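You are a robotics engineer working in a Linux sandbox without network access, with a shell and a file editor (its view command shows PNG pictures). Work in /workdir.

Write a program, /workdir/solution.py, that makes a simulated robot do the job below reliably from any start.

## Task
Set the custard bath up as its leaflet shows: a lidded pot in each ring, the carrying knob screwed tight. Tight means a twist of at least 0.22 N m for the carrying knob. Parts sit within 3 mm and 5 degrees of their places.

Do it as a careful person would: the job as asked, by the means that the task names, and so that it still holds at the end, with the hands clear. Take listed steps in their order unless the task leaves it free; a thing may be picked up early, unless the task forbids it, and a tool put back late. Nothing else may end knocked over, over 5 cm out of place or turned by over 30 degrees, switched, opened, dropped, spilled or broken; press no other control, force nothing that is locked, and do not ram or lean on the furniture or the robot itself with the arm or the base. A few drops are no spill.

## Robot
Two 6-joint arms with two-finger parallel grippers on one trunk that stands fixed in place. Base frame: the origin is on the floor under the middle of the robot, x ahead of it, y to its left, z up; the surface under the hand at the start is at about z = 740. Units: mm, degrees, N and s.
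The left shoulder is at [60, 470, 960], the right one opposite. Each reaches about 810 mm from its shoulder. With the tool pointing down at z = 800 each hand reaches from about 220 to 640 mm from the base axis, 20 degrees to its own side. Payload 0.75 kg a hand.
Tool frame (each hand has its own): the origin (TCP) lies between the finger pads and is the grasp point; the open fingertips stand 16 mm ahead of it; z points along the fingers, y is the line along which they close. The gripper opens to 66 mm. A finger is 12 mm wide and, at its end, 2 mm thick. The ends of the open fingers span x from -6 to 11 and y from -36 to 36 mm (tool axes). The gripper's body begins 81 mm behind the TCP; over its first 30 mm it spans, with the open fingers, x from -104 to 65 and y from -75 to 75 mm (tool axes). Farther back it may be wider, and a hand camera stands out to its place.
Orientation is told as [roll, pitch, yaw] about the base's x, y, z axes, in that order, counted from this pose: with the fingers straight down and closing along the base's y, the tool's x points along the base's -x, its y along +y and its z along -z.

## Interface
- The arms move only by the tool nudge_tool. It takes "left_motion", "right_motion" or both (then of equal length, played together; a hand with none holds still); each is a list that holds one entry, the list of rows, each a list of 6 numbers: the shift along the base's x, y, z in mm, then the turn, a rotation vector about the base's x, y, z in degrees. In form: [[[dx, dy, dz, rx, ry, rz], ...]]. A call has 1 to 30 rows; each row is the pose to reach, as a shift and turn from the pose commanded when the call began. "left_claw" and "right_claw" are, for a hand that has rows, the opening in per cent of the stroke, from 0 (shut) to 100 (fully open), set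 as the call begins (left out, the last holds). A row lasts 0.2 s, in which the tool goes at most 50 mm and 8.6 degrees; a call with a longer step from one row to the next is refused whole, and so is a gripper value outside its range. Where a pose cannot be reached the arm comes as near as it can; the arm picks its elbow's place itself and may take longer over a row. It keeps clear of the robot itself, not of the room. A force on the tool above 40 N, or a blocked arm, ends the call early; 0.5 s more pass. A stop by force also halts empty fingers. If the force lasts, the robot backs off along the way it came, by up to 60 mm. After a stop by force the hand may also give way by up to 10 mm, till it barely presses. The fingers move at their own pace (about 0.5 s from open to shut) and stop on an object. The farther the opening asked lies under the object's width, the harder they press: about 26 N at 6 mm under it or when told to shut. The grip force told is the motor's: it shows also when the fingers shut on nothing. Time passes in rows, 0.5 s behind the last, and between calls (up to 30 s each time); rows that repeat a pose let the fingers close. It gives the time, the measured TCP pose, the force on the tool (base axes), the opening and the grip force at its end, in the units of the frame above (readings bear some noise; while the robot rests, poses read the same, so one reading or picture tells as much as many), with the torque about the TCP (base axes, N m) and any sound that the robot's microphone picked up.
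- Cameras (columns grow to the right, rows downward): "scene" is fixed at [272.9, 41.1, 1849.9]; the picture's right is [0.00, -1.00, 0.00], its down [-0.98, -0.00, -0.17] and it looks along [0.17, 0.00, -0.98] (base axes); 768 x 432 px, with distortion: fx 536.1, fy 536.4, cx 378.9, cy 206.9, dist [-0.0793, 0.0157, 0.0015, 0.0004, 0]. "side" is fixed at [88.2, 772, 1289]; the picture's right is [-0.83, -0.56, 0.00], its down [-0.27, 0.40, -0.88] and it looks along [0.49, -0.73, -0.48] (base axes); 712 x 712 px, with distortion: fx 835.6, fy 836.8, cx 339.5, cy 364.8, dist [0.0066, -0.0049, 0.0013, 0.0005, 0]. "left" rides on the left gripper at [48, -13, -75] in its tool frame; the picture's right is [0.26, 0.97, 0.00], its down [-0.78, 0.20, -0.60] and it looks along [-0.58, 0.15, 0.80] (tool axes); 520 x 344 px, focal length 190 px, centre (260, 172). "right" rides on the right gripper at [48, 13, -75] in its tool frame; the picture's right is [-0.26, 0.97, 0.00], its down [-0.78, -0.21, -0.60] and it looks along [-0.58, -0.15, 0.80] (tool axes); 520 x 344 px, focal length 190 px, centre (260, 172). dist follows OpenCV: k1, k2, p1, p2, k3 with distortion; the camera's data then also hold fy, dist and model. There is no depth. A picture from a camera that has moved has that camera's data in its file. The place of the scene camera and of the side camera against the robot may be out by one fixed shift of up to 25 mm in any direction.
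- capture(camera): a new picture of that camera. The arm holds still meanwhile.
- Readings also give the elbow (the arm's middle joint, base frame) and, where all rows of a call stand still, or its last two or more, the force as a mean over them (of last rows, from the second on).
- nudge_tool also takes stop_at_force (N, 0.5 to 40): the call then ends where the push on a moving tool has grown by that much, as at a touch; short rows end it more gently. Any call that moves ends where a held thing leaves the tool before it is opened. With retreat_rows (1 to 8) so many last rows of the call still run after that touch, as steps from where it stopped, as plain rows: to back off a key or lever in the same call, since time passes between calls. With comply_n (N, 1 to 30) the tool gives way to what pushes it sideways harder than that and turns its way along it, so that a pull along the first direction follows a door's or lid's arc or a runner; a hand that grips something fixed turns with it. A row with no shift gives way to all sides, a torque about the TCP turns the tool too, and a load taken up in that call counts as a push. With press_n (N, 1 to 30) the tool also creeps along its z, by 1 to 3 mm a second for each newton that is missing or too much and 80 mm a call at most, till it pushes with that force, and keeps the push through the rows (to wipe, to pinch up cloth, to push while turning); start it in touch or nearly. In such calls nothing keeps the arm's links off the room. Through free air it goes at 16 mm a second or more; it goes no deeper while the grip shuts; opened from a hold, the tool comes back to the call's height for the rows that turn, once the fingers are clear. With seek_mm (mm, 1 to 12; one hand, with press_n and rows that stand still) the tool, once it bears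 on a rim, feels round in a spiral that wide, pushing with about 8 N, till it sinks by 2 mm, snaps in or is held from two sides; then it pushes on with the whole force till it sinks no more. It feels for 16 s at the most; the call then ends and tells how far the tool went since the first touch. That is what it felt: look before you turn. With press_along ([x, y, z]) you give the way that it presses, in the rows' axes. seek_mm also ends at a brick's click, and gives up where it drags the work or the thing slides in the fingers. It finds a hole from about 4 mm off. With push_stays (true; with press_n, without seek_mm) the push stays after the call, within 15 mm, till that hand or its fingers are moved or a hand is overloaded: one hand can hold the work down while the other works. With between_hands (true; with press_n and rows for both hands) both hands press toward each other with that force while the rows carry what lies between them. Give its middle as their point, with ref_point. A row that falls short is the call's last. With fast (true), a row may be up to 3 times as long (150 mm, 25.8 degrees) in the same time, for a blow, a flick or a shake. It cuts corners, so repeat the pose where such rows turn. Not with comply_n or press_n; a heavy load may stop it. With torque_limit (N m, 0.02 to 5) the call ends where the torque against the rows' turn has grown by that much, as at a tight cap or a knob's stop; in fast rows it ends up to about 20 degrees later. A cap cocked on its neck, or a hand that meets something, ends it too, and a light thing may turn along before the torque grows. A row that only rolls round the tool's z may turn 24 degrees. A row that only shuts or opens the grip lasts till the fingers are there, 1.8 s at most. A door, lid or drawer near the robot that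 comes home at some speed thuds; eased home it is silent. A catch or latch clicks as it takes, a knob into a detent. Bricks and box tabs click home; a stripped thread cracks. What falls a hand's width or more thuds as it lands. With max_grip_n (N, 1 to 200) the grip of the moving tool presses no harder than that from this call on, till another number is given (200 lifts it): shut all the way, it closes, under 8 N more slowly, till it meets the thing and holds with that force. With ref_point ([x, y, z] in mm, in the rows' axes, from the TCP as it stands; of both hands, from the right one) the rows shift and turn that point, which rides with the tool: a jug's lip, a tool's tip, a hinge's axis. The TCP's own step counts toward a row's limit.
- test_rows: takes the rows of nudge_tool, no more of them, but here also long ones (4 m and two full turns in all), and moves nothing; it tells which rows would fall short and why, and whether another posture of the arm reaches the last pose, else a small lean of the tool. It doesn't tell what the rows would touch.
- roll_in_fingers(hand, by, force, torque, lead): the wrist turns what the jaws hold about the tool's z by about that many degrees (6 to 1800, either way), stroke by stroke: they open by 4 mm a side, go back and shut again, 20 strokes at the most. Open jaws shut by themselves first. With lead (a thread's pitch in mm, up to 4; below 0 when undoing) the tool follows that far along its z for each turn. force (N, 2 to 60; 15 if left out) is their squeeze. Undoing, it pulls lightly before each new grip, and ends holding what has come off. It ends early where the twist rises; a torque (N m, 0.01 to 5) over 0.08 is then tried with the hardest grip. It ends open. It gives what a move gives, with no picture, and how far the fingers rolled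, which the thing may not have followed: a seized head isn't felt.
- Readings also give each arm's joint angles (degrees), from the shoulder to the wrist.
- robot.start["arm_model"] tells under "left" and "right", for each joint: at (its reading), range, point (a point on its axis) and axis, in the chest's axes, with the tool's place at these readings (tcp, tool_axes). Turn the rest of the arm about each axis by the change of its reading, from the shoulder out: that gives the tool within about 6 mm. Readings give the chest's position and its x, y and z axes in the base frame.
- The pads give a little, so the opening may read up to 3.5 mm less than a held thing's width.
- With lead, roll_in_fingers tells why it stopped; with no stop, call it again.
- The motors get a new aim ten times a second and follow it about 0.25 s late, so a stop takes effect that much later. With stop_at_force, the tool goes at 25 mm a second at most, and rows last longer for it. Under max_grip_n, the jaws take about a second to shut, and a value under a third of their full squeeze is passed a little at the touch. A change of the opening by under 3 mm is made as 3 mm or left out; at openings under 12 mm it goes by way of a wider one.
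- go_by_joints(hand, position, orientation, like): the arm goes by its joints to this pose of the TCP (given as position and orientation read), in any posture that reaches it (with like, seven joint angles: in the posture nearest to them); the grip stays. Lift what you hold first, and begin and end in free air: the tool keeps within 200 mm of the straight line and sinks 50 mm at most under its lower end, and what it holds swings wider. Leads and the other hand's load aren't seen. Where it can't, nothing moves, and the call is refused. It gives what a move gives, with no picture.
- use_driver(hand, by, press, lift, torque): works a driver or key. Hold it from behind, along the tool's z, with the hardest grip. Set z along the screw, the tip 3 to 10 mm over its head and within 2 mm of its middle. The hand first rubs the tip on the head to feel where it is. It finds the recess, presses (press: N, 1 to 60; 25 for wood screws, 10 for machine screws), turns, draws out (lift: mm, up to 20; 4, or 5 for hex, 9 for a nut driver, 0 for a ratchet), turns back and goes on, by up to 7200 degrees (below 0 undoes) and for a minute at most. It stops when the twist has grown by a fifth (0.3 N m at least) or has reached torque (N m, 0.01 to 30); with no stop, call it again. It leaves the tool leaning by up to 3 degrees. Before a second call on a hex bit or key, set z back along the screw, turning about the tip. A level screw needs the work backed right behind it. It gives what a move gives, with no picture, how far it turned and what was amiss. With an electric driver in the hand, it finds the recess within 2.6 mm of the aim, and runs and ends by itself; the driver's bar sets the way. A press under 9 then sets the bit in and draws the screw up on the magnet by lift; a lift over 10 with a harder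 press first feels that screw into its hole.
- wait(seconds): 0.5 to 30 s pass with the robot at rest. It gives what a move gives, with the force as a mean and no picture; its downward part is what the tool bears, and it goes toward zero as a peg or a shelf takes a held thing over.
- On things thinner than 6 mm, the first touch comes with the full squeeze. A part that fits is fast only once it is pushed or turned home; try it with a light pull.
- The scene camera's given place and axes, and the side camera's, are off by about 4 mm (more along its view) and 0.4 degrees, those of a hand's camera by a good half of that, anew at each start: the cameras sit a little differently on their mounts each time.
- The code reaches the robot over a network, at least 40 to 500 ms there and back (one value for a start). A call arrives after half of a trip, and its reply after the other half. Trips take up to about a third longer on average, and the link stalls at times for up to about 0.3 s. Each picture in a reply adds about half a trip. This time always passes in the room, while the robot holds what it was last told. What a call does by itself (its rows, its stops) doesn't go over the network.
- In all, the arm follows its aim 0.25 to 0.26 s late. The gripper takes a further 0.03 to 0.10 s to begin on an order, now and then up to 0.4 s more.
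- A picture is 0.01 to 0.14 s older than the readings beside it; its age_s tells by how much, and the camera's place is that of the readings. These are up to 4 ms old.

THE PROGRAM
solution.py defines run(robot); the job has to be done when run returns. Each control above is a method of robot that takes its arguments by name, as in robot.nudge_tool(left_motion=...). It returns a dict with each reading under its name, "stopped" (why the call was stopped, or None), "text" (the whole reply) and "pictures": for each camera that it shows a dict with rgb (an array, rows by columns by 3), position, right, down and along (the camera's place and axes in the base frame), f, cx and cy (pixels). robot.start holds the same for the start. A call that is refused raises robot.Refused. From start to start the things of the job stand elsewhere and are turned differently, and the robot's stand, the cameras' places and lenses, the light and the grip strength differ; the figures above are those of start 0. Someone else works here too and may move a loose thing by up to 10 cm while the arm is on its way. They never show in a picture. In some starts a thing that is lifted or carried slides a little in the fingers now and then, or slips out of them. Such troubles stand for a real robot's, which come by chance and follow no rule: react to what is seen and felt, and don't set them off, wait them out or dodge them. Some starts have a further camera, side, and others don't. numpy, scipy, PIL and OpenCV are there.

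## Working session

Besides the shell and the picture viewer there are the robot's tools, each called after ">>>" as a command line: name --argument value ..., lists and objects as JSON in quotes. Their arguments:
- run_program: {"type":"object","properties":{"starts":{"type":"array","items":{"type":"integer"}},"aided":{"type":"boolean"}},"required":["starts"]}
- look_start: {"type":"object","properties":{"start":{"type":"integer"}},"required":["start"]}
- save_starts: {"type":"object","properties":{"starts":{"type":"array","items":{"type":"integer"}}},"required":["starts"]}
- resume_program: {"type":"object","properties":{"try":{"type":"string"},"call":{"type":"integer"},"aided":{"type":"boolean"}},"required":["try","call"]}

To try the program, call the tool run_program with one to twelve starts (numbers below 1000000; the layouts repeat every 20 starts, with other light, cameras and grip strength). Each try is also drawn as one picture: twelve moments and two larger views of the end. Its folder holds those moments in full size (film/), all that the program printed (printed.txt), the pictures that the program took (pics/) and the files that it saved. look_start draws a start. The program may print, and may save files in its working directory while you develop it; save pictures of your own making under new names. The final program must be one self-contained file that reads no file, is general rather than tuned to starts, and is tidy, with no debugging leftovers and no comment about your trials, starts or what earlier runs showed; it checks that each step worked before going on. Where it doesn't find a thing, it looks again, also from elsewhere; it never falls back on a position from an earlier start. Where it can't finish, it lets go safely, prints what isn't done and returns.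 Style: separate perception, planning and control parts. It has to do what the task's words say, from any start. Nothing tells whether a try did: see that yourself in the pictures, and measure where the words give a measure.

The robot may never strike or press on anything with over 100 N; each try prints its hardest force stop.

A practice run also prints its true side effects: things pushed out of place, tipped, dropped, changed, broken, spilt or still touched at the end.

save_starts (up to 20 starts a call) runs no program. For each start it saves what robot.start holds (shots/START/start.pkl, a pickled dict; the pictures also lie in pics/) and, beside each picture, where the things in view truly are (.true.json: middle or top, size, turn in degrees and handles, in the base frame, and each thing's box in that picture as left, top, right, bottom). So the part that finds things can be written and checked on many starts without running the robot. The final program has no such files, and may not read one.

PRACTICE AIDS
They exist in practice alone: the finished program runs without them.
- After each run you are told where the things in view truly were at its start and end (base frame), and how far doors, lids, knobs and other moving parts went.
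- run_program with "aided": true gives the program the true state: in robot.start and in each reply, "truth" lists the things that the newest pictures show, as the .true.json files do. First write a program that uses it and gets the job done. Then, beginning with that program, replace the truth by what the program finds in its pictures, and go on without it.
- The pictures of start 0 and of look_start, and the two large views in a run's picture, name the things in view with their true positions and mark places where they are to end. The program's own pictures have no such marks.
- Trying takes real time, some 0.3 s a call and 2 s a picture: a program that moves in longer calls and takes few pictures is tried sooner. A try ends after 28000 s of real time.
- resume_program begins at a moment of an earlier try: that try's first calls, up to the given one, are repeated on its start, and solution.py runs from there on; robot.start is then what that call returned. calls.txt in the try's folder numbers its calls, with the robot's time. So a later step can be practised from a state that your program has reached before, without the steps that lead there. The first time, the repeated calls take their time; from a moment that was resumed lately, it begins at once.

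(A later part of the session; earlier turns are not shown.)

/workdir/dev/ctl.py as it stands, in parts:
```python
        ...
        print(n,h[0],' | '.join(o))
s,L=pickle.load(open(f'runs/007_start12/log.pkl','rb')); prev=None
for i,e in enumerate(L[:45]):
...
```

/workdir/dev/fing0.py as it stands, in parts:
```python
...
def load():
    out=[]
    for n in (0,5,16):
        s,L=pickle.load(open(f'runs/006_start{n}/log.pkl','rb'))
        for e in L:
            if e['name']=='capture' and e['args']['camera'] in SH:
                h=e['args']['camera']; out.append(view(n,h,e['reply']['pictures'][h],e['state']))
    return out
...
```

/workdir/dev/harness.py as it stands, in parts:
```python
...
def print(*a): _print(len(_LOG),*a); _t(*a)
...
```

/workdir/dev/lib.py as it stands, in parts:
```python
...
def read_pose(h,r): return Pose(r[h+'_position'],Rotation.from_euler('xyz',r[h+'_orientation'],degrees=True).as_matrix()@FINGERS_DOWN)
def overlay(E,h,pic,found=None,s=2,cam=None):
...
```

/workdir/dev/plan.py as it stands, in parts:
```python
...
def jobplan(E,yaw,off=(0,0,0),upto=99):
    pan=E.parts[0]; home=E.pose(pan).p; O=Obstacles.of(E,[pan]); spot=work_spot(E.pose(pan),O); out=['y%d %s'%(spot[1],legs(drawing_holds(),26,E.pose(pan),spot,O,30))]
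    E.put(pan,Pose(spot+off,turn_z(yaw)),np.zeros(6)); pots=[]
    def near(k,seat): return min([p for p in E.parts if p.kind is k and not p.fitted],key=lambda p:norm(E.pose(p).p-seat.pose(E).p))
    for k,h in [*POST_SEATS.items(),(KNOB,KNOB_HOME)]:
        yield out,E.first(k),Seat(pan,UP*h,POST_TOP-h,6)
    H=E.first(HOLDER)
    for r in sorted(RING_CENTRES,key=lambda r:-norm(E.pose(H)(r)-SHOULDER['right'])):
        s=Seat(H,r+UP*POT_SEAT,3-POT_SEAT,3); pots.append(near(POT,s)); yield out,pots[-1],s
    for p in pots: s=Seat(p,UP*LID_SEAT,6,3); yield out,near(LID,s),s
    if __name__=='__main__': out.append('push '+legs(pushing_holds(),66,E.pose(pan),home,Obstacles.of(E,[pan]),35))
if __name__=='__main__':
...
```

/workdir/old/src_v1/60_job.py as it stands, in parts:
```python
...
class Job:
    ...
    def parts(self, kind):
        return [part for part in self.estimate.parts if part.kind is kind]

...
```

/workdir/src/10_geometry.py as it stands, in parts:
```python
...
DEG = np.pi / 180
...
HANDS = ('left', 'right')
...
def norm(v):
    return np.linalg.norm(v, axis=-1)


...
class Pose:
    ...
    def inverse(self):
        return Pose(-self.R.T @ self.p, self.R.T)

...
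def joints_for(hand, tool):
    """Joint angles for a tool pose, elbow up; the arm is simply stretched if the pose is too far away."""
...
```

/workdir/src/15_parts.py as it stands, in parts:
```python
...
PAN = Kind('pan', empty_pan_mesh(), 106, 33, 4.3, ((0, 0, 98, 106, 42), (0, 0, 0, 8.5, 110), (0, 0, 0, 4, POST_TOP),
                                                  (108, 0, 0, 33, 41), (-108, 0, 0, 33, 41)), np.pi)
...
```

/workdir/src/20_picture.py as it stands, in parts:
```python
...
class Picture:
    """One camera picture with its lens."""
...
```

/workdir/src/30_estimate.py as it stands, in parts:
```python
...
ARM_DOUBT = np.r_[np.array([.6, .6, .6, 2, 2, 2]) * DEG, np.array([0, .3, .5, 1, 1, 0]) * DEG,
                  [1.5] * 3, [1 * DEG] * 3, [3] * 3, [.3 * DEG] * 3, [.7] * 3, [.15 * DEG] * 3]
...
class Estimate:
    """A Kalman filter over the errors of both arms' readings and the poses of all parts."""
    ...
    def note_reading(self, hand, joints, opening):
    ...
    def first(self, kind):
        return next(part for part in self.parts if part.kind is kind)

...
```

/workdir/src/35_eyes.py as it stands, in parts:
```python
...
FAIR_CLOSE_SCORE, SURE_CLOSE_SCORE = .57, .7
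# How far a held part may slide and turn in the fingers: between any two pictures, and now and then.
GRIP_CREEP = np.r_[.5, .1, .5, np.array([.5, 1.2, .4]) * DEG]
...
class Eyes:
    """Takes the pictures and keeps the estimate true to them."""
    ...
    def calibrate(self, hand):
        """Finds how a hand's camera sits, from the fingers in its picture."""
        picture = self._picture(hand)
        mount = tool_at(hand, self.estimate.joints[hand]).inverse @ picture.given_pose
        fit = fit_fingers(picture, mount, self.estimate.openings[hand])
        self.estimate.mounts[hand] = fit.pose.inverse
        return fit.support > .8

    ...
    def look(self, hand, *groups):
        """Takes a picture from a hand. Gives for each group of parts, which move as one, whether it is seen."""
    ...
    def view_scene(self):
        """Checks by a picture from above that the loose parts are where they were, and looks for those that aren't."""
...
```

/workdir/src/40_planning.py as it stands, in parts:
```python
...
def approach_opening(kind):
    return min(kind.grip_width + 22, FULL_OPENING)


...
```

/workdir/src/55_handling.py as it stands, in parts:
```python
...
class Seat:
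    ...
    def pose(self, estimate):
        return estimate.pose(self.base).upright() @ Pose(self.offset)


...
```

```bash
cd /workdir && cat src/50_control.py && cat dev/build.py dev/edit.py
```

```text
# ======================================================================================================
# Control: moving the soft arms to where they should truly be
# ======================================================================================================

READ_SIGNS = {'left': np.array([-1, 1, 1, -1, 1, -1]), 'right': np.ones(6)}
LONGEST_ROW, WIDEST_ROW, WIDEST_ROLL = 49., 8.4 * DEG, 23.5 * DEG
# How far each joint stays behind its aim: by friction, and for each unit of the arm's weight by sag and more friction.
FRICTION = np.array([.11, .39, .22, .09, .15, .17]) * DEG
LOAD_SAG = np.array([0, -.59, -.55, -.35, -.4, 0]) * DEG
LOAD_FRICTION = np.array([0, .26, .18, .1, .3, 0]) * DEG


def reading_of(reply, hand):
    axes = Rotation.from_euler('xyz', reply[hand + '_orientation'], degrees=True).as_matrix() @ FINGERS_DOWN
    return Pose(reply[hand + '_position'], axes)


class Rig:
    """The link to the robot. Every reply passes through here and keeps the estimate up to date."""

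    def __init__(self, robot, estimate):
        self.robot, self.estimate = robot, estimate
        self._note(robot.start)

    def _note(self, reply):
        self.readings = reply
        for hand in HANDS:
            self.estimate.note_reading(hand, joints_for(hand, reading_of(reply, hand)), reply[hand + '_gripper_width'])

    def call(self, name, **arguments):
        self._note(getattr(self.robot, name)(**arguments))
        return self.readings


class Arm:
    """One arm. A joint sags under the arm's weight and stops short by its friction, so each aim leads by both."""

    def __init__(self, rig, hand):
        self.rig, self.estimate, self.hand = rig, rig.estimate, hand
        self.aim = reading_of(rig.readings, hand)
        self.friction, self.sag = FRICTION.copy(), np.zeros(6)
        self.grasped = None     # the kind of part that the fingers last shut on

    @property
    def joints(self):
        return self.estimate.joints[self.hand]

    @property
    def tool(self):
        return self.estimate.tool(self.hand)

    @property
    def opening(self):
        return self.estimate.openings[self.hand]

    @property
    def twist(self):
        """The torque, in N m, that resists a roll about the tool's z."""
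        return -self.tool.R[:, 2] @ self.rig.readings[self.hand + '_ft_torque']

    def _lead(self, joints, sense=0):
        """The aim at which the joints come to these readings, if they arrive in this sense."""
        load = weight_torques(self.hand, joints)
        lead = self.sag + LOAD_SAG * load + sense * (self.friction + LOAD_FRICTION * abs(load))
        return np.clip(joints + lead, JOINT_LOW, JOINT_HIGH)

    def start_at(self, joints):
        """Goes to a posture by an absolute order, after which the robot's own aim is known."""
        aim = tool_at(self.hand, joints)
        angles = Rotation.from_matrix(aim.R @ FINGERS_DOWN).as_euler('xyz', degrees=True)
        self.rig.call('go_by_joints', hand=self.hand, position=aim.p.tolist(), orientation=angles.tolist(),
                      like=np.insert(joints * READ_SIGNS[self.hand] / DEG, 2, 0).tolist())
        self.aim = aim

    def send(self, aims, opening=None, **options):
        """Runs through the aims; gives why the robot stopped early, or None."""
        rows = []
        for start, end in zip([self.aim] + aims, aims):
            only_rolls = norm(end.p - start.p) + norm(end.R[:, 2] - start.R[:, 2]) < 1e-6
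            rows += poses_between(start, end, LONGEST_ROW, WIDEST_ROLL if only_rolls else WIDEST_ROW)
        if opening is not None:
            options[self.hand + '_claw'] = float(np.clip(100 * opening / FULL_OPENING, 0, 100))
        for first in range(0, len(rows), 20):
            batch = rows[first:first + 20]
            motion = [(self.aim.step_to(pose) / np.repeat([1, DEG], 3)).tolist() for pose in batch]
            reply = self.rig.call('nudge_tool', **{self.hand + '_motion': [motion]}, **options)
            self.aim = batch[-1]
            if reply['stopped'] or 'out of reach' in reply['text']:
                self.start_at(self._lead(self.joints))
                return reply['stopped'] or 'out of reach'
        return None

    def follow(self, path, free=True, **options):
        """Moves through a path of joint readings and ends with slack joints, which then don't creep.

        A move through free air also improves the figures for sag and friction.
        """
        start, aims, sense = self.joints, [], np.zeros(6)
        for before, joints in zip([start] + path, path):
            sense = np.clip(sense + (joints - before) / (.05 * DEG), -1, 1)
            aims.append(self._lead(joints, sense))
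        aims += [aims[-1], self._lead(path[-1])]
        stopped = self.send([tool_at(self.hand, joints) for joints in aims], **options)
        if free and not stopped:
            short = np.clip(path[-1] - self.joints, -.5 * DEG, .5 * DEG)
            self.sag += .12 * short
            self.friction = np.maximum(self.friction + .07 * short * sense, 0)
        return stopped

    def through(self, poses, **options):
        """Moves the tool through true poses, one a row."""
        return self.follow([self.estimate.joints_to_reach(self.hand, pose) for pose in poses], **options)

    def line(self, goal, pace=12., **options):
        """Moves the tool straight to a true pose, by `pace` mm a row."""
        return self.through(poses_between(self.tool, goal, pace, 5 * DEG), **options)

    def swing(self, joints, pace=30.):
        """Turns all joints evenly to new readings."""
        count = int(np.max(abs(joints - self.joints) * JOINT_LEVERS) / pace) + 2
        return self.follow([self.joints + (joints - self.joints) * share for share in eased(count)])

    def haul(self, goal, strain):
        """Moves a load that drags. `strain` is how far the joints lag under it; gives the new lag."""
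        path = [self.estimate.joints_to_reach(self.hand, pose) + strain
                for pose in poses_between(self.tool, goal, 6, 5 * DEG)]
        self.follow(path, free=False)
        return np.clip(path[-1] - self.joints, -12 * DEG, 12 * DEG)

    def roll(self, angle, pace, **options):
        """Turns the wrist's last joint alone, by `pace` a row."""
        count = int(abs(angle) / pace) + 1
        return self.send([self.aim @ Pose(R=turn_z(angle * (i + 1) / count)) for i in range(count)], **options)

    def slacken(self):
        """Stops pressing on whatever the tool touches."""
        self.send([tool_at(self.hand, self._lead(self.joints))] * 2)

    def set_fingers(self, opening):
        self.send([self.aim] * 4, opening)
"""build.py final | dev [last=N] [extra.py ...] | resume RUN:STEP [last=N] [extra.py ...]"""
import sys,glob,base64,zlib
src='\n\n\n'.join(open(f).read().strip('\n') for f in sorted(glob.glob('/workdir/src/*.py')))+'\n'
extra=sys.argv[2:]
if sys.argv[1]=='resume':
    import pickle
    run,_,step=extra.pop(0).partition(':'); d=glob.glob(f'/workdir/runs/{run}')[0]
    S=next(m for m in pickle.load(open(d+'/marks.pkl','rb')) if m['step']==int(step))
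    total=sum(l[:1].isdigit() or l.lstrip()[:1].isdigit() for l in open(d+'/calls.txt')); last=pickle.load(open(d+'/marks.pkl','rb'))[-1]['call']
    print('resume at call',S['call'],'of',last,'; calls.txt lines',total)
    src+='\nimport base64,zlib,pickle\n_STATE=pickle.loads(zlib.decompress(base64.b64decode(%r)))\n'%base64.b64encode(zlib.compress(pickle.dumps(S)))
if extra and extra[0].startswith('last='): src+='\n_LAST=%s\n'%extra.pop(0)[5:]
if sys.argv[1]!='final':
    src+=''.join('\n\n'+open(f).read() for f in extra+['/workdir/dev/harness.py'])
compile(src,'s','exec'); open('/workdir/solution.py','w').write(src); print(src.count('\n'),'lines')
import os; os.chdir('/workdir/src')
def sub(f,a,b):
    s=open(f).read(); assert s.count(a)==1,(f,a,s.count(a)); open(f,'w').write(s.replace(a,b))
def between(f,a,b,new):
    s=open(f).read(); assert s.count(a)==1,(f,a,s.count(a)); i=s.index(a); j=s.index(b,i+1) if b else len(s); open(f,'w').write(s[:i]+new+s[j:])
```

```bash
cd /workdir/dev && cat > repic.py <<'EOF'
"""repic.py RUN [upto]: feeds the pictures of a final-build run (no log) to the eyes; joints from the pictures' camera data"""
import sys,json,os
from lib import *
from PIL import Image
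def shot(f):
    d=json.load(open(f)); d['rgb']=np.array(Image.open(f[:-5]+'.png').convert('RGB')); return d
def nominal(hand,start):
    s=pickle.load(open(f'/workdir/shots/{start}/start.pkl','rb'))
    return read_pose(hand,s).inverse@Picture(s['pictures'][hand]).given_pose
class Bot:
    def capture(s,camera): assert camera==s.cam; return {'pictures':{camera:s.shot}}
def feed(run_):
    st=int(run_.split('start')[1]); M={h:nominal(h,st if os.path.exists(f'/workdir/shots/{st}') else 0) for h in HANDS}
    for f in sorted(glob.glob(f'/workdir/runs/{run_}/pics/*.json')):
        n,cam=os.path.basename(f)[:-5].split('_')
        if n=='000': continue
        s=shot(f); q=joints_for(cam,Picture(s).given_pose@M[cam].inverse) if cam in HANDS else None
        yield int(n),cam,s,q
def show(E):
    pan=E.first(PAN); 
    return f"pan {E.pose(pan).p.round()} yaw {E.pose(pan).yaw/DEG:.0f} sd {np.sqrt(E.covariance[pan.slots,pan.slots])[:2].round(1)} scene {(E.mean[E.scene_camera.slots]/np.repeat([1,DEG],3)).round(1)} chi "+' '.join('%.1f'%norm(E.mean[E.arm_slots[h]]/(ARM_DOUBT+1e-9)) for h in HANDS)
if __name__=='__main__':
    run_=sys.argv[1]; upto=int(sys.argv[2]); E=Estimate(); B=Bot(); Y=Eyes(B,E); ims=[]
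    oo=Estimate.observe
    def o(s,hand,pic,parts):
        f=oo(s,hand,pic,parts); print('     obs',{f'{p.kind.name}{s.parts.index(p)}':int(v) for p,v in f.items()}); o.last=(pic,f); return f
    Estimate.observe=o
    prev=None
    for n,cam,s,q in feed(run_):
        if n>upto: break
        B.cam,B.shot=cam,s
        if cam=='scene': Y.view_scene(); print(n,cam,show(E),'lost',[p.kind.name for p in E.parts if p.lost]); k=0; prev=n; continue
        narrow=n>34 and k==1; k=k+1 if prev else 0
        E.note_reading(cam,q,approach_opening(PAN) if narrow else 66.)
        if cam not in E.mounts: print(n,cam,'cal',Y.calibrate(cam)); continue
        r=Y.look(cam,[E.first(PAN)]); print(n,cam,r,show(E)); ims.append(overlay(E,cam,*o.last,s=1.5))
    ims+= [ims[0]*0]*(len(ims)%2); cv2.imwrite('/tmp/o.png',np.vstack([np.hstack(ims[i:i+2]) for i in range(0,len(ims),2)]))
EOF
sed -i 's/    prev=None/    prev=None; k=0/' repic.py; python repic.py 028_start59 46
```

```text
2 left cal True
4 right cal True
5 scene pan [520.  -3. 740.] yaw -88 sd [15.1 14.8] scene [0. 0. 0. 0. 0. 0.] chi 0.0 0.0 lost []
     obs {'pan0': 1}
9 left [True] pan [494.  23. 740.] yaw -88 sd [6.8 7. ] scene [-22.5  23.1  -7.6   0.    0.    0.1] chi 1.1 0.0
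     obs {'pan0': 1, 'lid4': 0}
15 left [True] pan [492.  26. 740.] yaw -87 sd [6.2 5.8] scene [-23.8  25.4  -8.1   0.    0.    0.2] chi 1.0 0.0
     obs {'pan0': 1}
23 right [True] pan [492.  26. 740.] yaw -87 sd [4.1 4.1] scene [-24.6  25.2  -8.3   0.    0.    0.2] chi 1.0 1.0
     obs {'pan0': 1, 'pot9': 0, 'knob11': 0}
29 right [True] pan [492.  26. 740.] yaw -87 sd [3.5 3.7] scene [-24.3  25.2  -8.2   0.    0.    0.2] chi 1.0 1.1
34 scene pan [460.  72. 740.] yaw -88 sd [6.4 6.6] scene [-24.3  25.2  -8.2   0.    0.    0.2] chi 1.0 1.1 lost []
     obs {'pan0': 0}
     obs {'pan0': 0}
38 right [False] pan [460.  72. 740.] yaw -88 sd [6.4 6.6] scene [-24.3  25.2  -8.2   0.    0.    0.2] chi 1.0 1.1
     obs {'pan0': 0}
     obs {'pan0': 0}
41 right [False] pan [460.  72. 740.] yaw -88 sd [6.4 6.6] scene [-24.3  25.2  -8.2   0.    0.    0.2] chi 1.0 1.1
46 scene pan [460.  72. 740.] yaw -88 sd [6.4 6.6] scene [-24.3  25.2  -8.2   0.    0.    0.2] chi 1.0 1.1 lost []
```

```bash
cd /workdir/dev && cat ../runs/028_start55/printed.txt; python repic.py 028_start55 33; for s in 52 53 54 55 56 57 58 60 62; do echo $s $(tail -1 ../runs/028_start$s/calls.txt); done
```

```text
the pan is not where it should be; trying again
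2 left cal True
5 right cal True
6 scene pan [490. -19. 740.] yaw -84 sd [15.3 15.2] scene [0. 0. 0. 0. 0. 0.] chi 0.0 0.0 lost []
     obs {'pan0': 0}
     obs {'pan0': 0}
10 left [False] pan [490. -19. 740.] yaw -84 sd [15.3 15.2] scene [0. 0. 0. 0. 0. 0.] chi 0.0 0.0
     obs {'pan0': 1, 'lid5': 0, 'lid4': 0}
16 left [True] pan [531. -56. 740.] yaw -88 sd [9.7 6.9] scene [ 33.6 -30.   15.4   0.    0.   -0.2] chi 2.6 0.0
21 scene pan [597. -93. 740.] yaw -84 sd [10.8  8.6] scene [ 33.6 -30.   15.4   0.    0.   -0.2] chi 2.6 0.0 lost []
     obs {'pan0': 0}
     obs {'pan0': 0}
25 left [False] pan [597. -93. 740.] yaw -84 sd [10.8  8.6] scene [ 33.6 -30.   15.4   0.    0.   -0.2] chi 2.6 0.0
     obs {'pan0': 0}
     obs {'pan0': 0}
31 left [False] pan [597. -93. 740.] yaw -84 sd [10.8  8.6] scene [ 33.6 -30.   15.4   0.    0.   -0.2] chi 2.6 0.0
52 547 1075.7 s capture
53 585 1074.3 s capture
54 554 1039.8 s capture
55 563 1256.2 s capture
56 572 1047.0 s capture
57 557 1002.2 s capture
58 544 1063.2 s capture
60 615 1191.2 s capture
62 643 1186.5 s capture
```

```bash
cd /workdir && cat src/40_planning.py src/00_head.py
```

```text
# ======================================================================================================
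# Planning: grips, postures and paths
# ======================================================================================================

LONGEST_REACH = 584.                # from shoulder to wrist; nearer to full stretch the force reading runs wild
CLEAR_Z = 905.                      # a tool this high is above everything
WORK_SPOT = np.array([345., -55., TABLE_Z])     # here the right hand reaches all of the pan, and the left its post
LIFT_OFF = 16.                      # how far a part is lifted before it is carried
HOVER, LANDING = 18., 24.           # how high a part arrives above its first touch in the bath, and above the table
STAND_OFF = 9.                      # how far from the pan's wall the fingers come down before they push it
RELEASE_GAP = 14.                   # by how much the fingers open to let go
ROLL_PAD = np.array([0., 0., 6.])   # where the pads cross the axis of the wrist's roll
# In degrees: how far the fingers may lean from the axis of a toppled part, and how a part is laid on its side.
REGRASP_LEANS = {LID: {LID: (0, 70), LID_BY_ITS_RIM: (60, 180)}, KNOB: {KNOB: (0, 120), KNOB_BY_ITS_BOSS: (120, 180)}}
SIDE_TILTS = {KNOB: 65, LID: 45, LID_BY_ITS_RIM: 45}
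LENS = np.array([48., 13., -75.])
CAMERA_AXES = np.array([(-.26, .97, 0), (-.78, -.21, -.6), (-.58, -.15, .8)])
# The right hand's gripper body, wrist, bracket and camera in its tool frame; the left hand is its mirror image.
BODY_POINTS = np.array(
    [(x, y, z) for x in (-27, 0, 24) for y in range(-75, 76, 15) for z in (-81, -111)]
    + [(x, y, z) for x in (-22, 22) for y in (-22, 22) for z in (-160, -190, -220)]
    + [(x, y, z) for x, z in ((-104, -96), (-85, -103), (-60, -112), (-120, -130)) for y in (-24, 0, 24)]
    + [LENS + (x, y, z) @ CAMERA_AXES for x in (-9, 0, 9) for y in (-9, 9) for z in (1, -17)], float)
FINGER_OUTLINE = np.array([np.add(tip, np.subtract(root, tip) * share) for share in np.linspace(0, 1, 8)
                           for tip, root in (((8.4, 1, 16), (26, 6, -51)), ((8.4, 2, 16), (22, 25, -43)),
                                             ((-1.7, 1, 16), (-27, 7, -58)), ((-1.7, 2, 16), (-22, 25, -43)))])


class Trouble(Exception):
    """A step didn't work out."""


class Unseen(Trouble):
    def __init__(self, part):
        super().__init__(f'the {part.kind.name} is not where it should be')
        self.part = part


def rest_joints(hand):
    return joints_for(hand, Pose(SHOULDER[hand] + (200, 0, -10), FINGERS_DOWN))


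def body_outline(hand):
    return BODY_POINTS * (1, -SIDE[hand], 1)


def sight_line(hand):
    return np.linspace(PAD, LENS * (1, -SIDE[hand], 1), 7)


def finger_outline(opening):
    return np.concatenate([finger_points(FINGER_OUTLINE, side, opening) for side in (1, -1)])


def foot_outline(kind):
    return np.array([heading(a) * r for r in np.linspace(kind.radius, 0, int(kind.radius / 15) + 2)
                     for a in np.linspace(0, 2 * np.pi, int(r / 2) + 2)])


def approach_opening(kind):
    return min(kind.grip_width + 22, FULL_OPENING)


def tubes_round(kind, pose):
    """The room that a part takes, as upright tubes (x, y, top, inner radius, outer radius)."""
    if pose.tilt < 2 * SLIGHT_TILT:
        return [np.r_[pose((x, y, top)), inner, outer] for x, y, inner, outer, top in kind.columns]
    corners, middle = pose(kind.mesh.corners), pose(kind.mesh.middle)[:2]
    return [np.r_[middle, corners[:, 2].max(), 0, norm(corners[:, :2] - middle).max()]]


class Obstacles:
    """The room that some parts take."""

    def __init__(self, kinds_and_poses):
        self.tubes = np.array([tube for pair in kinds_and_poses for tube in tubes_round(*pair)]).reshape(-1, 5)

    @classmethod
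    def of(cls, estimate, but=()):
        return cls([(part.kind, estimate.pose(part)) for part in estimate.known if part not in but])

    def _offsets(self, points):
        """For each point and tube: how far beside it and how far above it the point lies."""
        away = norm(points[:, None, :2] - self.tubes[:, :2])
        return np.maximum(away - self.tubes[:, 4], self.tubes[:, 3] - away), points[:, 2:] - self.tubes[:, 2]

    def gap(self, points):
        return np.maximum(*self._offsets(points)).min(initial=100)

    def lift_needed(self, points, beside, above):
        aside, height = self._offsets(points)
        return np.where(aside < beside, above - height, -np.inf).max(initial=-np.inf)


def room_gap(points):
    """How far points stay from the table, the robot's own stand and the leaflet at the back."""
    x, _, z = points.T
    return np.min([z - TABLE_Z, np.maximum(x - 180, z - 835), 705 + .4 * (z - TABLE_Z) - x])


def excess(amount, scale):
    return (max(amount, 0) / scale) ** 2


def posture_cost(hand, tool):
    joints, reach = joints_for(hand, tool), norm(wrist_vector(hand, tool))
    margin = np.minimum(joints - JOINT_LOW, JOINT_HIGH - joints).min()
    if reach > LONGEST_REACH or margin < 10 * DEG or joints[4] < 18 * DEG:
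        return np.inf
    return (excess(reach - 545, 24) ** 2 + excess(25 * DEG - margin, 15 * DEG) + excess(35 * DEG - joints[4], 12 * DEG)
            + (joints[3] / (70 * DEG)) ** 2 + .02 * joints[5] ** 2)


def crowding_cost(gap):
    return np.inf if gap < 2 else excess(16 - gap, 6)


def possible(choices):
    """Of choices that each begin with their cost, those that can be made, the best first."""
    return sorted((choice for choice in choices if choice[0] < np.inf), key=lambda choice: choice[0])


def least_cost(choices):
    return min((choice[0] for choice in choices), default=np.inf)


def cheapest(choices, complaint='there is no way to go on'):
    """The best of the choices, without its cost."""
    if least_cost(choices) == np.inf:
        raise Trouble(complaint)
    _, *rest = possible(choices)[0]
    return rest if len(rest) > 1 else rest[0]


@dataclass(frozen=True)
class Hold:
    """A part in a hand; `grip` is the part's pose in the tool frame."""
    hand: str
    kind: Kind
    grip: Pose

    @classmethod
    def leaning(cls, hand, kind, lean, camera_ahead, pad=PAD):
        """The hold in which the fingers lean towards the part's x and `pad` lies on the part's axis."""
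        axes = tool_axes(0, lean, camera_ahead)
        return cls(hand, kind, Pose(UP * kind.grip_height - axes @ pad, axes).inverse)

    def tool(self, stance, yaw):
        """The tool's pose when the part has this stance and is turned by `yaw` about its own z."""
        return stance @ Pose(R=turn_z(yaw)) @ self.grip.inverse

    def cost(self, tool, obstacles, rise, opening):
        """How awkward it is to hold the part with the tool there, and to take it up and down by `rise`."""
        slant = abs(tool.R[2, 1])
        if slant > .4 or posture_cost(self.hand, tool) == np.inf:
            return np.inf
        cost = (posture_cost(self.hand, tool) + posture_cost(self.hand, tool.shifted(UP * rise))) / 2 + 20 * slant ** 2
        pose, body, outline = tool @ self.grip, tool(body_outline(self.hand)), finger_outline(opening)
        tips, bulk = tool(outline[outline[:, 2] > -15]), np.r_[body, tool(outline[outline[:, 2] <= -15])]
        if tool(outline)[:, 2].min() < pose(self.kind.mesh.corners)[:, 2].min() + 1:
            return np.inf
        if self.kind in (POT, LID):
            cost += excess(25 - obstacles.gap(tool(sight_line(self.hand)[3:])), 12)
        gap = min(obstacles.gap(bulk), room_gap(bulk), Obstacles([(self.kind, pose)]).gap(body))
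        return cost + crowding_cost(gap) + crowding_cost(obstacles.gap(tips + UP * 6))

    def yaw_costs(self, pose, obstacles, rise, opening):
        """The cost at each yaw of a part at a pose; any yaw will do unless the part is square."""
        yaws = pose.yaw + np.arange(4) * np.pi / 2 if self.kind is HOLDER else np.arange(0, 360, 10) * DEG
        return [(self.cost(self.tool(pose.stance(), yaw), obstacles, rise, opening), yaw) for yaw in yaws]

    def taking(self, pose, obstacles):
        """The least cost at which a part at a pose can be taken, and the yaw for it."""
        lift = max(obstacles.lift_needed(pose(foot_outline(self.kind)), 0, 18), 50)
        return min(self.yaw_costs(pose, obstacles, lift, approach_opening(self.kind)))

    def arrivals(self, pose, obstacles, rise):
        """Cost and tool pose of the ways to arrive by `rise` above a pose to which the part is then let down."""
        return [(cost, self.tool(Pose(pose.p + UP * rise), yaw))
                for cost, yaw in self.yaw_costs(pose, obstacles, rise, self.kind.grip_width + RELEASE_GAP)]


def leaning_holds(kind, leans):
    return [(Hold.leaning(hand, kind, lean * DEG, ahead), lean, ahead)
            for hand in HANDS for lean in leans for ahead in (False, True) if lean or not ahead]


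def seating_holds(kind):
    """The holds in which a part can be seated, each with a cost. A lean lets the camera look through a bore."""
    if kind is KNOB:
        return [(rolling_hold(hand), 0) for hand in HANDS]
    best_lean, best_side = (20, True) if kind in (TRIVET, SLEEVE) else (0, False)
    weight = 8 if kind is TRIVET else 1
    return [(hold, weight * ((lean - best_lean) ** 2 / 400 + .5 * (side != best_side)))
            for hold, lean, side in leaning_holds(kind, range(0, 46, 5))]


def rolling_hold(hand):
    """The hold in which the wrist's roll turns the knob about its own axis."""
    return Hold.leaning(hand, KNOB, 0, False, ROLL_PAD)


def best_move(holds, pose, arrivals, obstacles):
    """Cost, hold and yaw of the best way to take a part at a pose and carry it off.

    `holds` come each with a cost. `arrivals` gives, for a hold and the tool's pose in it, where the tool may go.
    """
    choices = []
    for hold, cost in holds:
        taking, yaw = hold.taking(pose, obstacles)
        if taking < np.inf:
            start = hold.tool(pose.stance(), yaw).shifted(UP * LIFT_OFF)
            ends = possible(arrivals(hold, start))[:1]
            choices.append((cost + taking + least_cost(ends), hold, yaw, start, ends))
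    for cost, hold, yaw, start, ends in possible(choices)[:16]:
        if first_path(hold, start, ends, obstacles):
            return cost, hold, yaw
    return np.inf, None, None


def best_seating(kind, pose, end, rise, obstacles):
    """The best move of a part to where it can be let down by `rise` to `end`."""
    return best_move(seating_holds(kind), pose, lambda hold, _: hold.arrivals(end, obstacles, rise), obstacles)


def easiest_seating(kind, end, rise, obstacles):
    """The least cost at which such a part can be let down by `rise` to `end`, and the hand that does it."""
    return min((cost + least_cost(hold.arrivals(end, obstacles, rise)), hold.hand)
               for hold, cost in seating_holds(kind))


def resting_spots(kind, near, obstacles, roughness, taker):
    """For each hand, the cost and place of some bare spots at which it can put a part aside for `taker` or itself."""
    spots = {}
    for hand in HANDS:
        choices = []
        for x, y in itertools.product(range(280, 581, 20), range(-470, 471, 20)):
            place = np.array([x, y, TABLE_Z])
            reaches = norm((place - [SHOULDER[hand], SHOULDER[taker or hand]])[:, :2])
            room = obstacles.gap(place[None]) - kind.radius
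            if 290 < reaches.min() and reaches.max() < 660 and room > 12:
                choices.append((20 * roughness(place, kind.radius + 20) + np.mean((reaches - 410) ** 2) / 100 ** 2
                                + excess(70 - room, 25) + norm(place - near) / 200, place))
        spots[hand] = sorted(choices, key=lambda choice: choice[0])[:3]
    return spots


def landings(hold, start, spots, obstacles):
    """Cost and tool pose of ways to bring a part held at `start` over a spot: upright, or else on its side."""
    axis, roll, choices = hold.grip.R[:, 2], joints_for(hold.hand, start)[5], []
    side = SIDE_TILTS.get(hold.kind, 90)
    for tilt in (0, 10, -10, 20, -20, side, -side):
        lean = wrap(np.arctan2(-axis[0], -axis[2]) + tilt * DEG)
        for azimuth in np.arange(0, 360, 20) * DEG if abs(lean) < 76 * DEG else []:
            resting = hold.kind.mesh.resting(tool_axes(azimuth, lean) @ hold.grip.R)
            for spot_cost, spot in spots[hold.hand]:
                tool = resting.shifted(spot) @ hold.grip.inverse
                along_arm = resting.R[:, 2] @ unit((spot - SHOULDER[hold.hand]) * (1, 1, 0))
                cost = hold.cost(tool, obstacles, 40, hold.kind.grip_width + RELEASE_GAP)
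                cost += excess(abs(joints_for(hold.hand, tool)[5] - roll) - 120 * DEG, 30 * DEG)
                choices.append((cost + abs(tilt) / 3 + 5 * along_arm ** 2 + spot_cost, tool.shifted(UP * LANDING)))
        if any(cost < spots[hold.hand][0][0] + 3 for cost, _ in choices):
            break
    return choices


def best_detour(kind, pose, spots, obstacles):
    """The best move of a part to one of the spots, where it can then be taken anew."""
    holds = []
    for grasped, (least, most) in REGRASP_LEANS.get(kind, {kind: (0, 180)}).items():
        leans = [lean for lean in range(least, most + 1, 10) if abs(lean - pose.tilt / DEG) < 70]
        holds += [(hold, lean / 40) for hold, lean, _ in leaning_holds(grasped, leans)]
    return best_move(holds, pose, partial(landings, spots=spots, obstacles=obstacles), obstacles)


def viewing_tools(hands, place, distance, obstacles):
    """A hand and two poses of its tool, from which its camera sees a place from different sides."""
    choices = []
    for hand, lean, azimuth in itertools.product(hands, range(-50, 31, 10), range(0, 360, 15)):
        axes = tool_axes(azimuth * DEG, lean * DEG)
        tool = Pose(place - axes @ (30 - distance / 4, 0, distance), axes)
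        points = tool(np.r_[body_outline(hand), finger_outline(FULL_OPENING)])
        ray = unit(place - tool(LENS))
        choices.append((posture_cost(hand, tool) + crowding_cost(min(obstacles.gap(points) - 15, room_gap(points)))
                        + (norm(ray[:2]) / .5) ** 4, hand, tool, ray))
    hand, first, first_ray = cheapest(choices, 'no hand gets a view')
    return hand, [first, cheapest([(cost + excess(.7 - norm(ray - first_ray), .15), tool)
                                   for cost, other, tool, ray in choices if other == hand])]


def wall_hold(hand, axes, x):
    """The hold in which the fingers' ends are at the height of the pan's wall, at that place on its x axis."""
    return Hold(hand, PAN, Pose((x, 0, PAN.grip_height) - axes @ PAD, axes).inverse)


def drawing_holds():
    """Holds, each with a cost, in which the fingers pinch the pan's flared wall to draw the pan along x."""
    return [(wall_hold(hand, turn_y(slant * DEG) @ tool_axes(side * np.pi / 2, lean * DEG, ahead), WALL_RADIUS),
             (lean / 30) ** 2) for hand, lean, slant, side, ahead
            in itertools.product(HANDS, range(0, 51, 5), (0, 10, 20), (1, -1), (False, True))]


def pushing_holds():
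    """Holds, each with a cost, in which both open fingers lie against the pan's wall to push the pan along x."""
    holds = []
    for hand, lean, askew in itertools.product(HANDS, range(-10, 36, 5), range(-16, 17, 8)):
        grip = wall_hold(hand, tool_axes(0, lean * DEG, True), -PAN.radius).grip @ Pose(R=turn_z(askew * DEG))
        holds.append((Hold(hand, PAN, grip), abs(askew) / 3))
    return holds


def best_slide(holds, opening, pan_pose, goal, obstacles):
    """Hold, yaw and end of the best stretch by which the pan can slide towards a goal.

    It goes all the way if it can; else a part of the way, or a short way off at an angle.
    """
    start, way, choices = pan_pose.p, goal - pan_pose.p, []
    handles = Obstacles([(PAN_HANDLES, pan_pose)])
    for (hold, cost), veer in itertools.product(holds, (0, 30, -30)):
        yaw, shares = bearing(way) + veer * DEG, [min(.6, 80 / norm(way))] if veer else [1, .7, .4]
        first = hold.tool(Pose(start - STAND_OFF * heading(yaw)), yaw)
        cost += hold.cost(first, obstacles, 50, opening) + crowding_cost(handles.gap(first(finger_outline(opening))))
        for share in shares if cost < np.inf else []:
            end = start + share * norm(way) * heading(yaw)
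            at_end = hold.cost(hold.tool(Pose(end), yaw), Obstacles([]), 50, opening)
            choices.append((cost + at_end + 30 * norm(goal - end) / norm(way), hold, yaw, end))
    return cheapest(choices, 'no hand can slide the pan')


def headroom(hand, tool):
    """How far a tool can go straight up."""
    wrist = wrist_vector(hand, tool)
    return max(np.sqrt(max((LONGEST_REACH + 6) ** 2 - norm(wrist[:2]) ** 2, 0)) - wrist[2], 0)


def raised(hand, joints, z):
    """The posture with the shoulder turned back until the tool is at least that high."""
    joints = joints.copy()
    while tool_at(hand, joints).p[2] < z:
        joints[1] -= .25 * DEG
    return joints


def travel_postures(hand, start, end, obstacles):
    """Postures by which an empty hand gets from one posture to another, over everything on the table."""
    points = np.r_[body_outline(hand), finger_outline(FULL_OPENING), finger_outline(25)]
    for z in range(860, 1060, 20):
        first, last = raised(hand, start, z), raised(hand, end, z)
        swept = np.concatenate([tool_at(hand, first + (last - first) * s)(points) for s in np.linspace(0, 1, 25)])
        if obstacles.gap(swept) > 24 and room_gap(swept) > 10:
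            break
    return [first, last, end]


def search_postures(hand):
    """Postures from which a hand's camera sees its half of the table."""
    return [joints_for(hand, Pose(SHOULDER[hand] + reach * heading(-SIDE[hand] * angle * DEG) - 10 * UP,
                                  tool_axes(-SIDE[hand] * angle * DEG, 20 * DEG)))
            for reach, angle in ((380, 10), (540, 10), (540, 40), (380, 45))]


def is_smooth(hand, tools):
    """Whether an arm can pass through these poses without stretching out, flipping its wrist or meeting a limit."""
    joints = np.array([joints_for(hand, tool) for tool in tools])
    return (abs(np.diff(joints, axis=0)).max() < 30 * DEG and (abs(joints) < JOINT_HIGH[5] - 4 * DEG).all()
            and (joints < JOINT_HIGH).all() and max(norm(wrist_vector(hand, t)) for t in tools) < LONGEST_REACH + 8)


def carry_path(hold, start, end, obstacles):
    """The poses by which a tool that holds a part gets from one pose to another, no higher than it has to go."""
    points = np.r_[body_outline(hold.hand), finger_outline(hold.kind.grip_width),
                   hold.grip(np.r_[foot_outline(hold.kind), hold.kind.mesh.corners[::3]])]
    way = (end.p - start.p) * (1, 1, 0)
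    aside = np.cross(UP, unit(way))
    least_spin = wrap(bearing(end.R[:, 1]) - bearing(start.R[:, 1]))
    pitch = turn_of(turn_z(-least_spin) @ end.R @ start.R.T)
    choices = []
    for extra, bow, late in itertools.product((0, 1, -1), (0, 50, -50, 100, -100), (1, 3)):
        spin = least_spin + extra * 2 * np.pi
        count = max((norm(way) + late * abs(bow)) / 14, max(abs(spin), late * norm(pitch)) / (6 * DEG))
        stations = [Pose(start.p + way * s + aside * bow * np.sin(np.pi * s ** late),
                         turn_z(spin * s) @ turn(pitch * s ** late) @ start.R)
                    for s in np.linspace(0, 1, int(count) + 3)]
        margins = [8 + min(norm((pose.p - start.p)[:2]), norm((pose.p - end.p)[:2]), 48) / 6 for pose in stations]
        needs = np.array([max(obstacles.lift_needed(pose(points), margin, 15), BOARD_Z + 14 - pose(points)[:, 2].min())
                          for pose, margin in zip(stations, margins)])
        needs[0], needs[-1] = max(needs[0], 0), max(needs[-1], end.p[2] - start.p[2])
        lifts = np.minimum(np.maximum.accumulate(needs), np.maximum.accumulate(needs[::-1])[::-1])
        apart = abs(np.subtract.outer(np.arange(len(lifts)), np.arange(len(lifts))))
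        lifts = (lifts - 12 * np.maximum(apart - 1, 0)).max(1)
        tools = [pose.shifted(UP * lift) for pose, lift in zip(stations, lifts)]
        room = min(room_gap(tool(points)) for tool in tools) - min(room_gap(start(points)) - 4, 0)
        if room > 0 and is_smooth(hold.hand, tools):
            choices.append((lifts.max() + lifts.mean() + len(tools) + excess(12 - room, 1), tools))
    return gentle_rows([start] + cheapest(choices) + [end]) if choices else None


def first_path(hold, start, ends, obstacles):
    """The path to the best of some tool poses, each with its cost, to which there is one; or None."""
    return next(filter(None, (carry_path(hold, start, end, obstacles) for _, end in possible(ends)[:12])), None)


def gentle_rows(corners):
    """Poses along a path, one a row, in steps that are short at both ends."""
    poses = [pose for a, b in zip(corners, corners[1:]) for pose in poses_between(a, b, 1, .35 * DEG)]
    rows, done = [], 0
    while done < len(poses):
        done += min(4 + done // 2, 2 + (len(poses) - done) // 3, 18)
        rows.append(poses[min(done, len(poses)) - 1])
    return rows


def pan_lane_gap(pan_pose, spot, obstacles):
    """How near the pan comes to anything as it slides to a spot."""
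    outline = np.array([(x, y, 0) + heading(a) * outer for x, y, _, outer, _ in PAN.columns
                        for a in np.linspace(0, 2 * np.pi, 40)])
    stations = poses_between(pan_pose, Pose(spot, pan_pose.R), 15, 1)
    return obstacles.gap(np.concatenate([pose(outline) for pose in stations]))


def work_spot(pan_pose, obstacles):
    """A place at or near the work spot that the pan can be slid to."""
    spots = [WORK_SPOT + (0, aside, 0) for aside in range(-20, 61, 10)]
    return cheapest([(norm(spot - WORK_SPOT) + 6 * max(12 - pan_lane_gap(pan_pose, spot, obstacles), 0), spot)
                     for spot in spots])
"""Sets the custard bath up: trivet, sleeve, ring holder and knob on the pan's post, then four lidded pots.

The parts of this file are geometry, perception, planning, control and the job's steps.
Lengths are in mm and angles in radians, in the robot's base frame unless another frame is named.
"""
import itertools
from contextlib import suppress
from dataclasses import dataclass, replace
from functools import partial

import cv2
import numpy as np
from scipy.spatial.transform import Rotation
```

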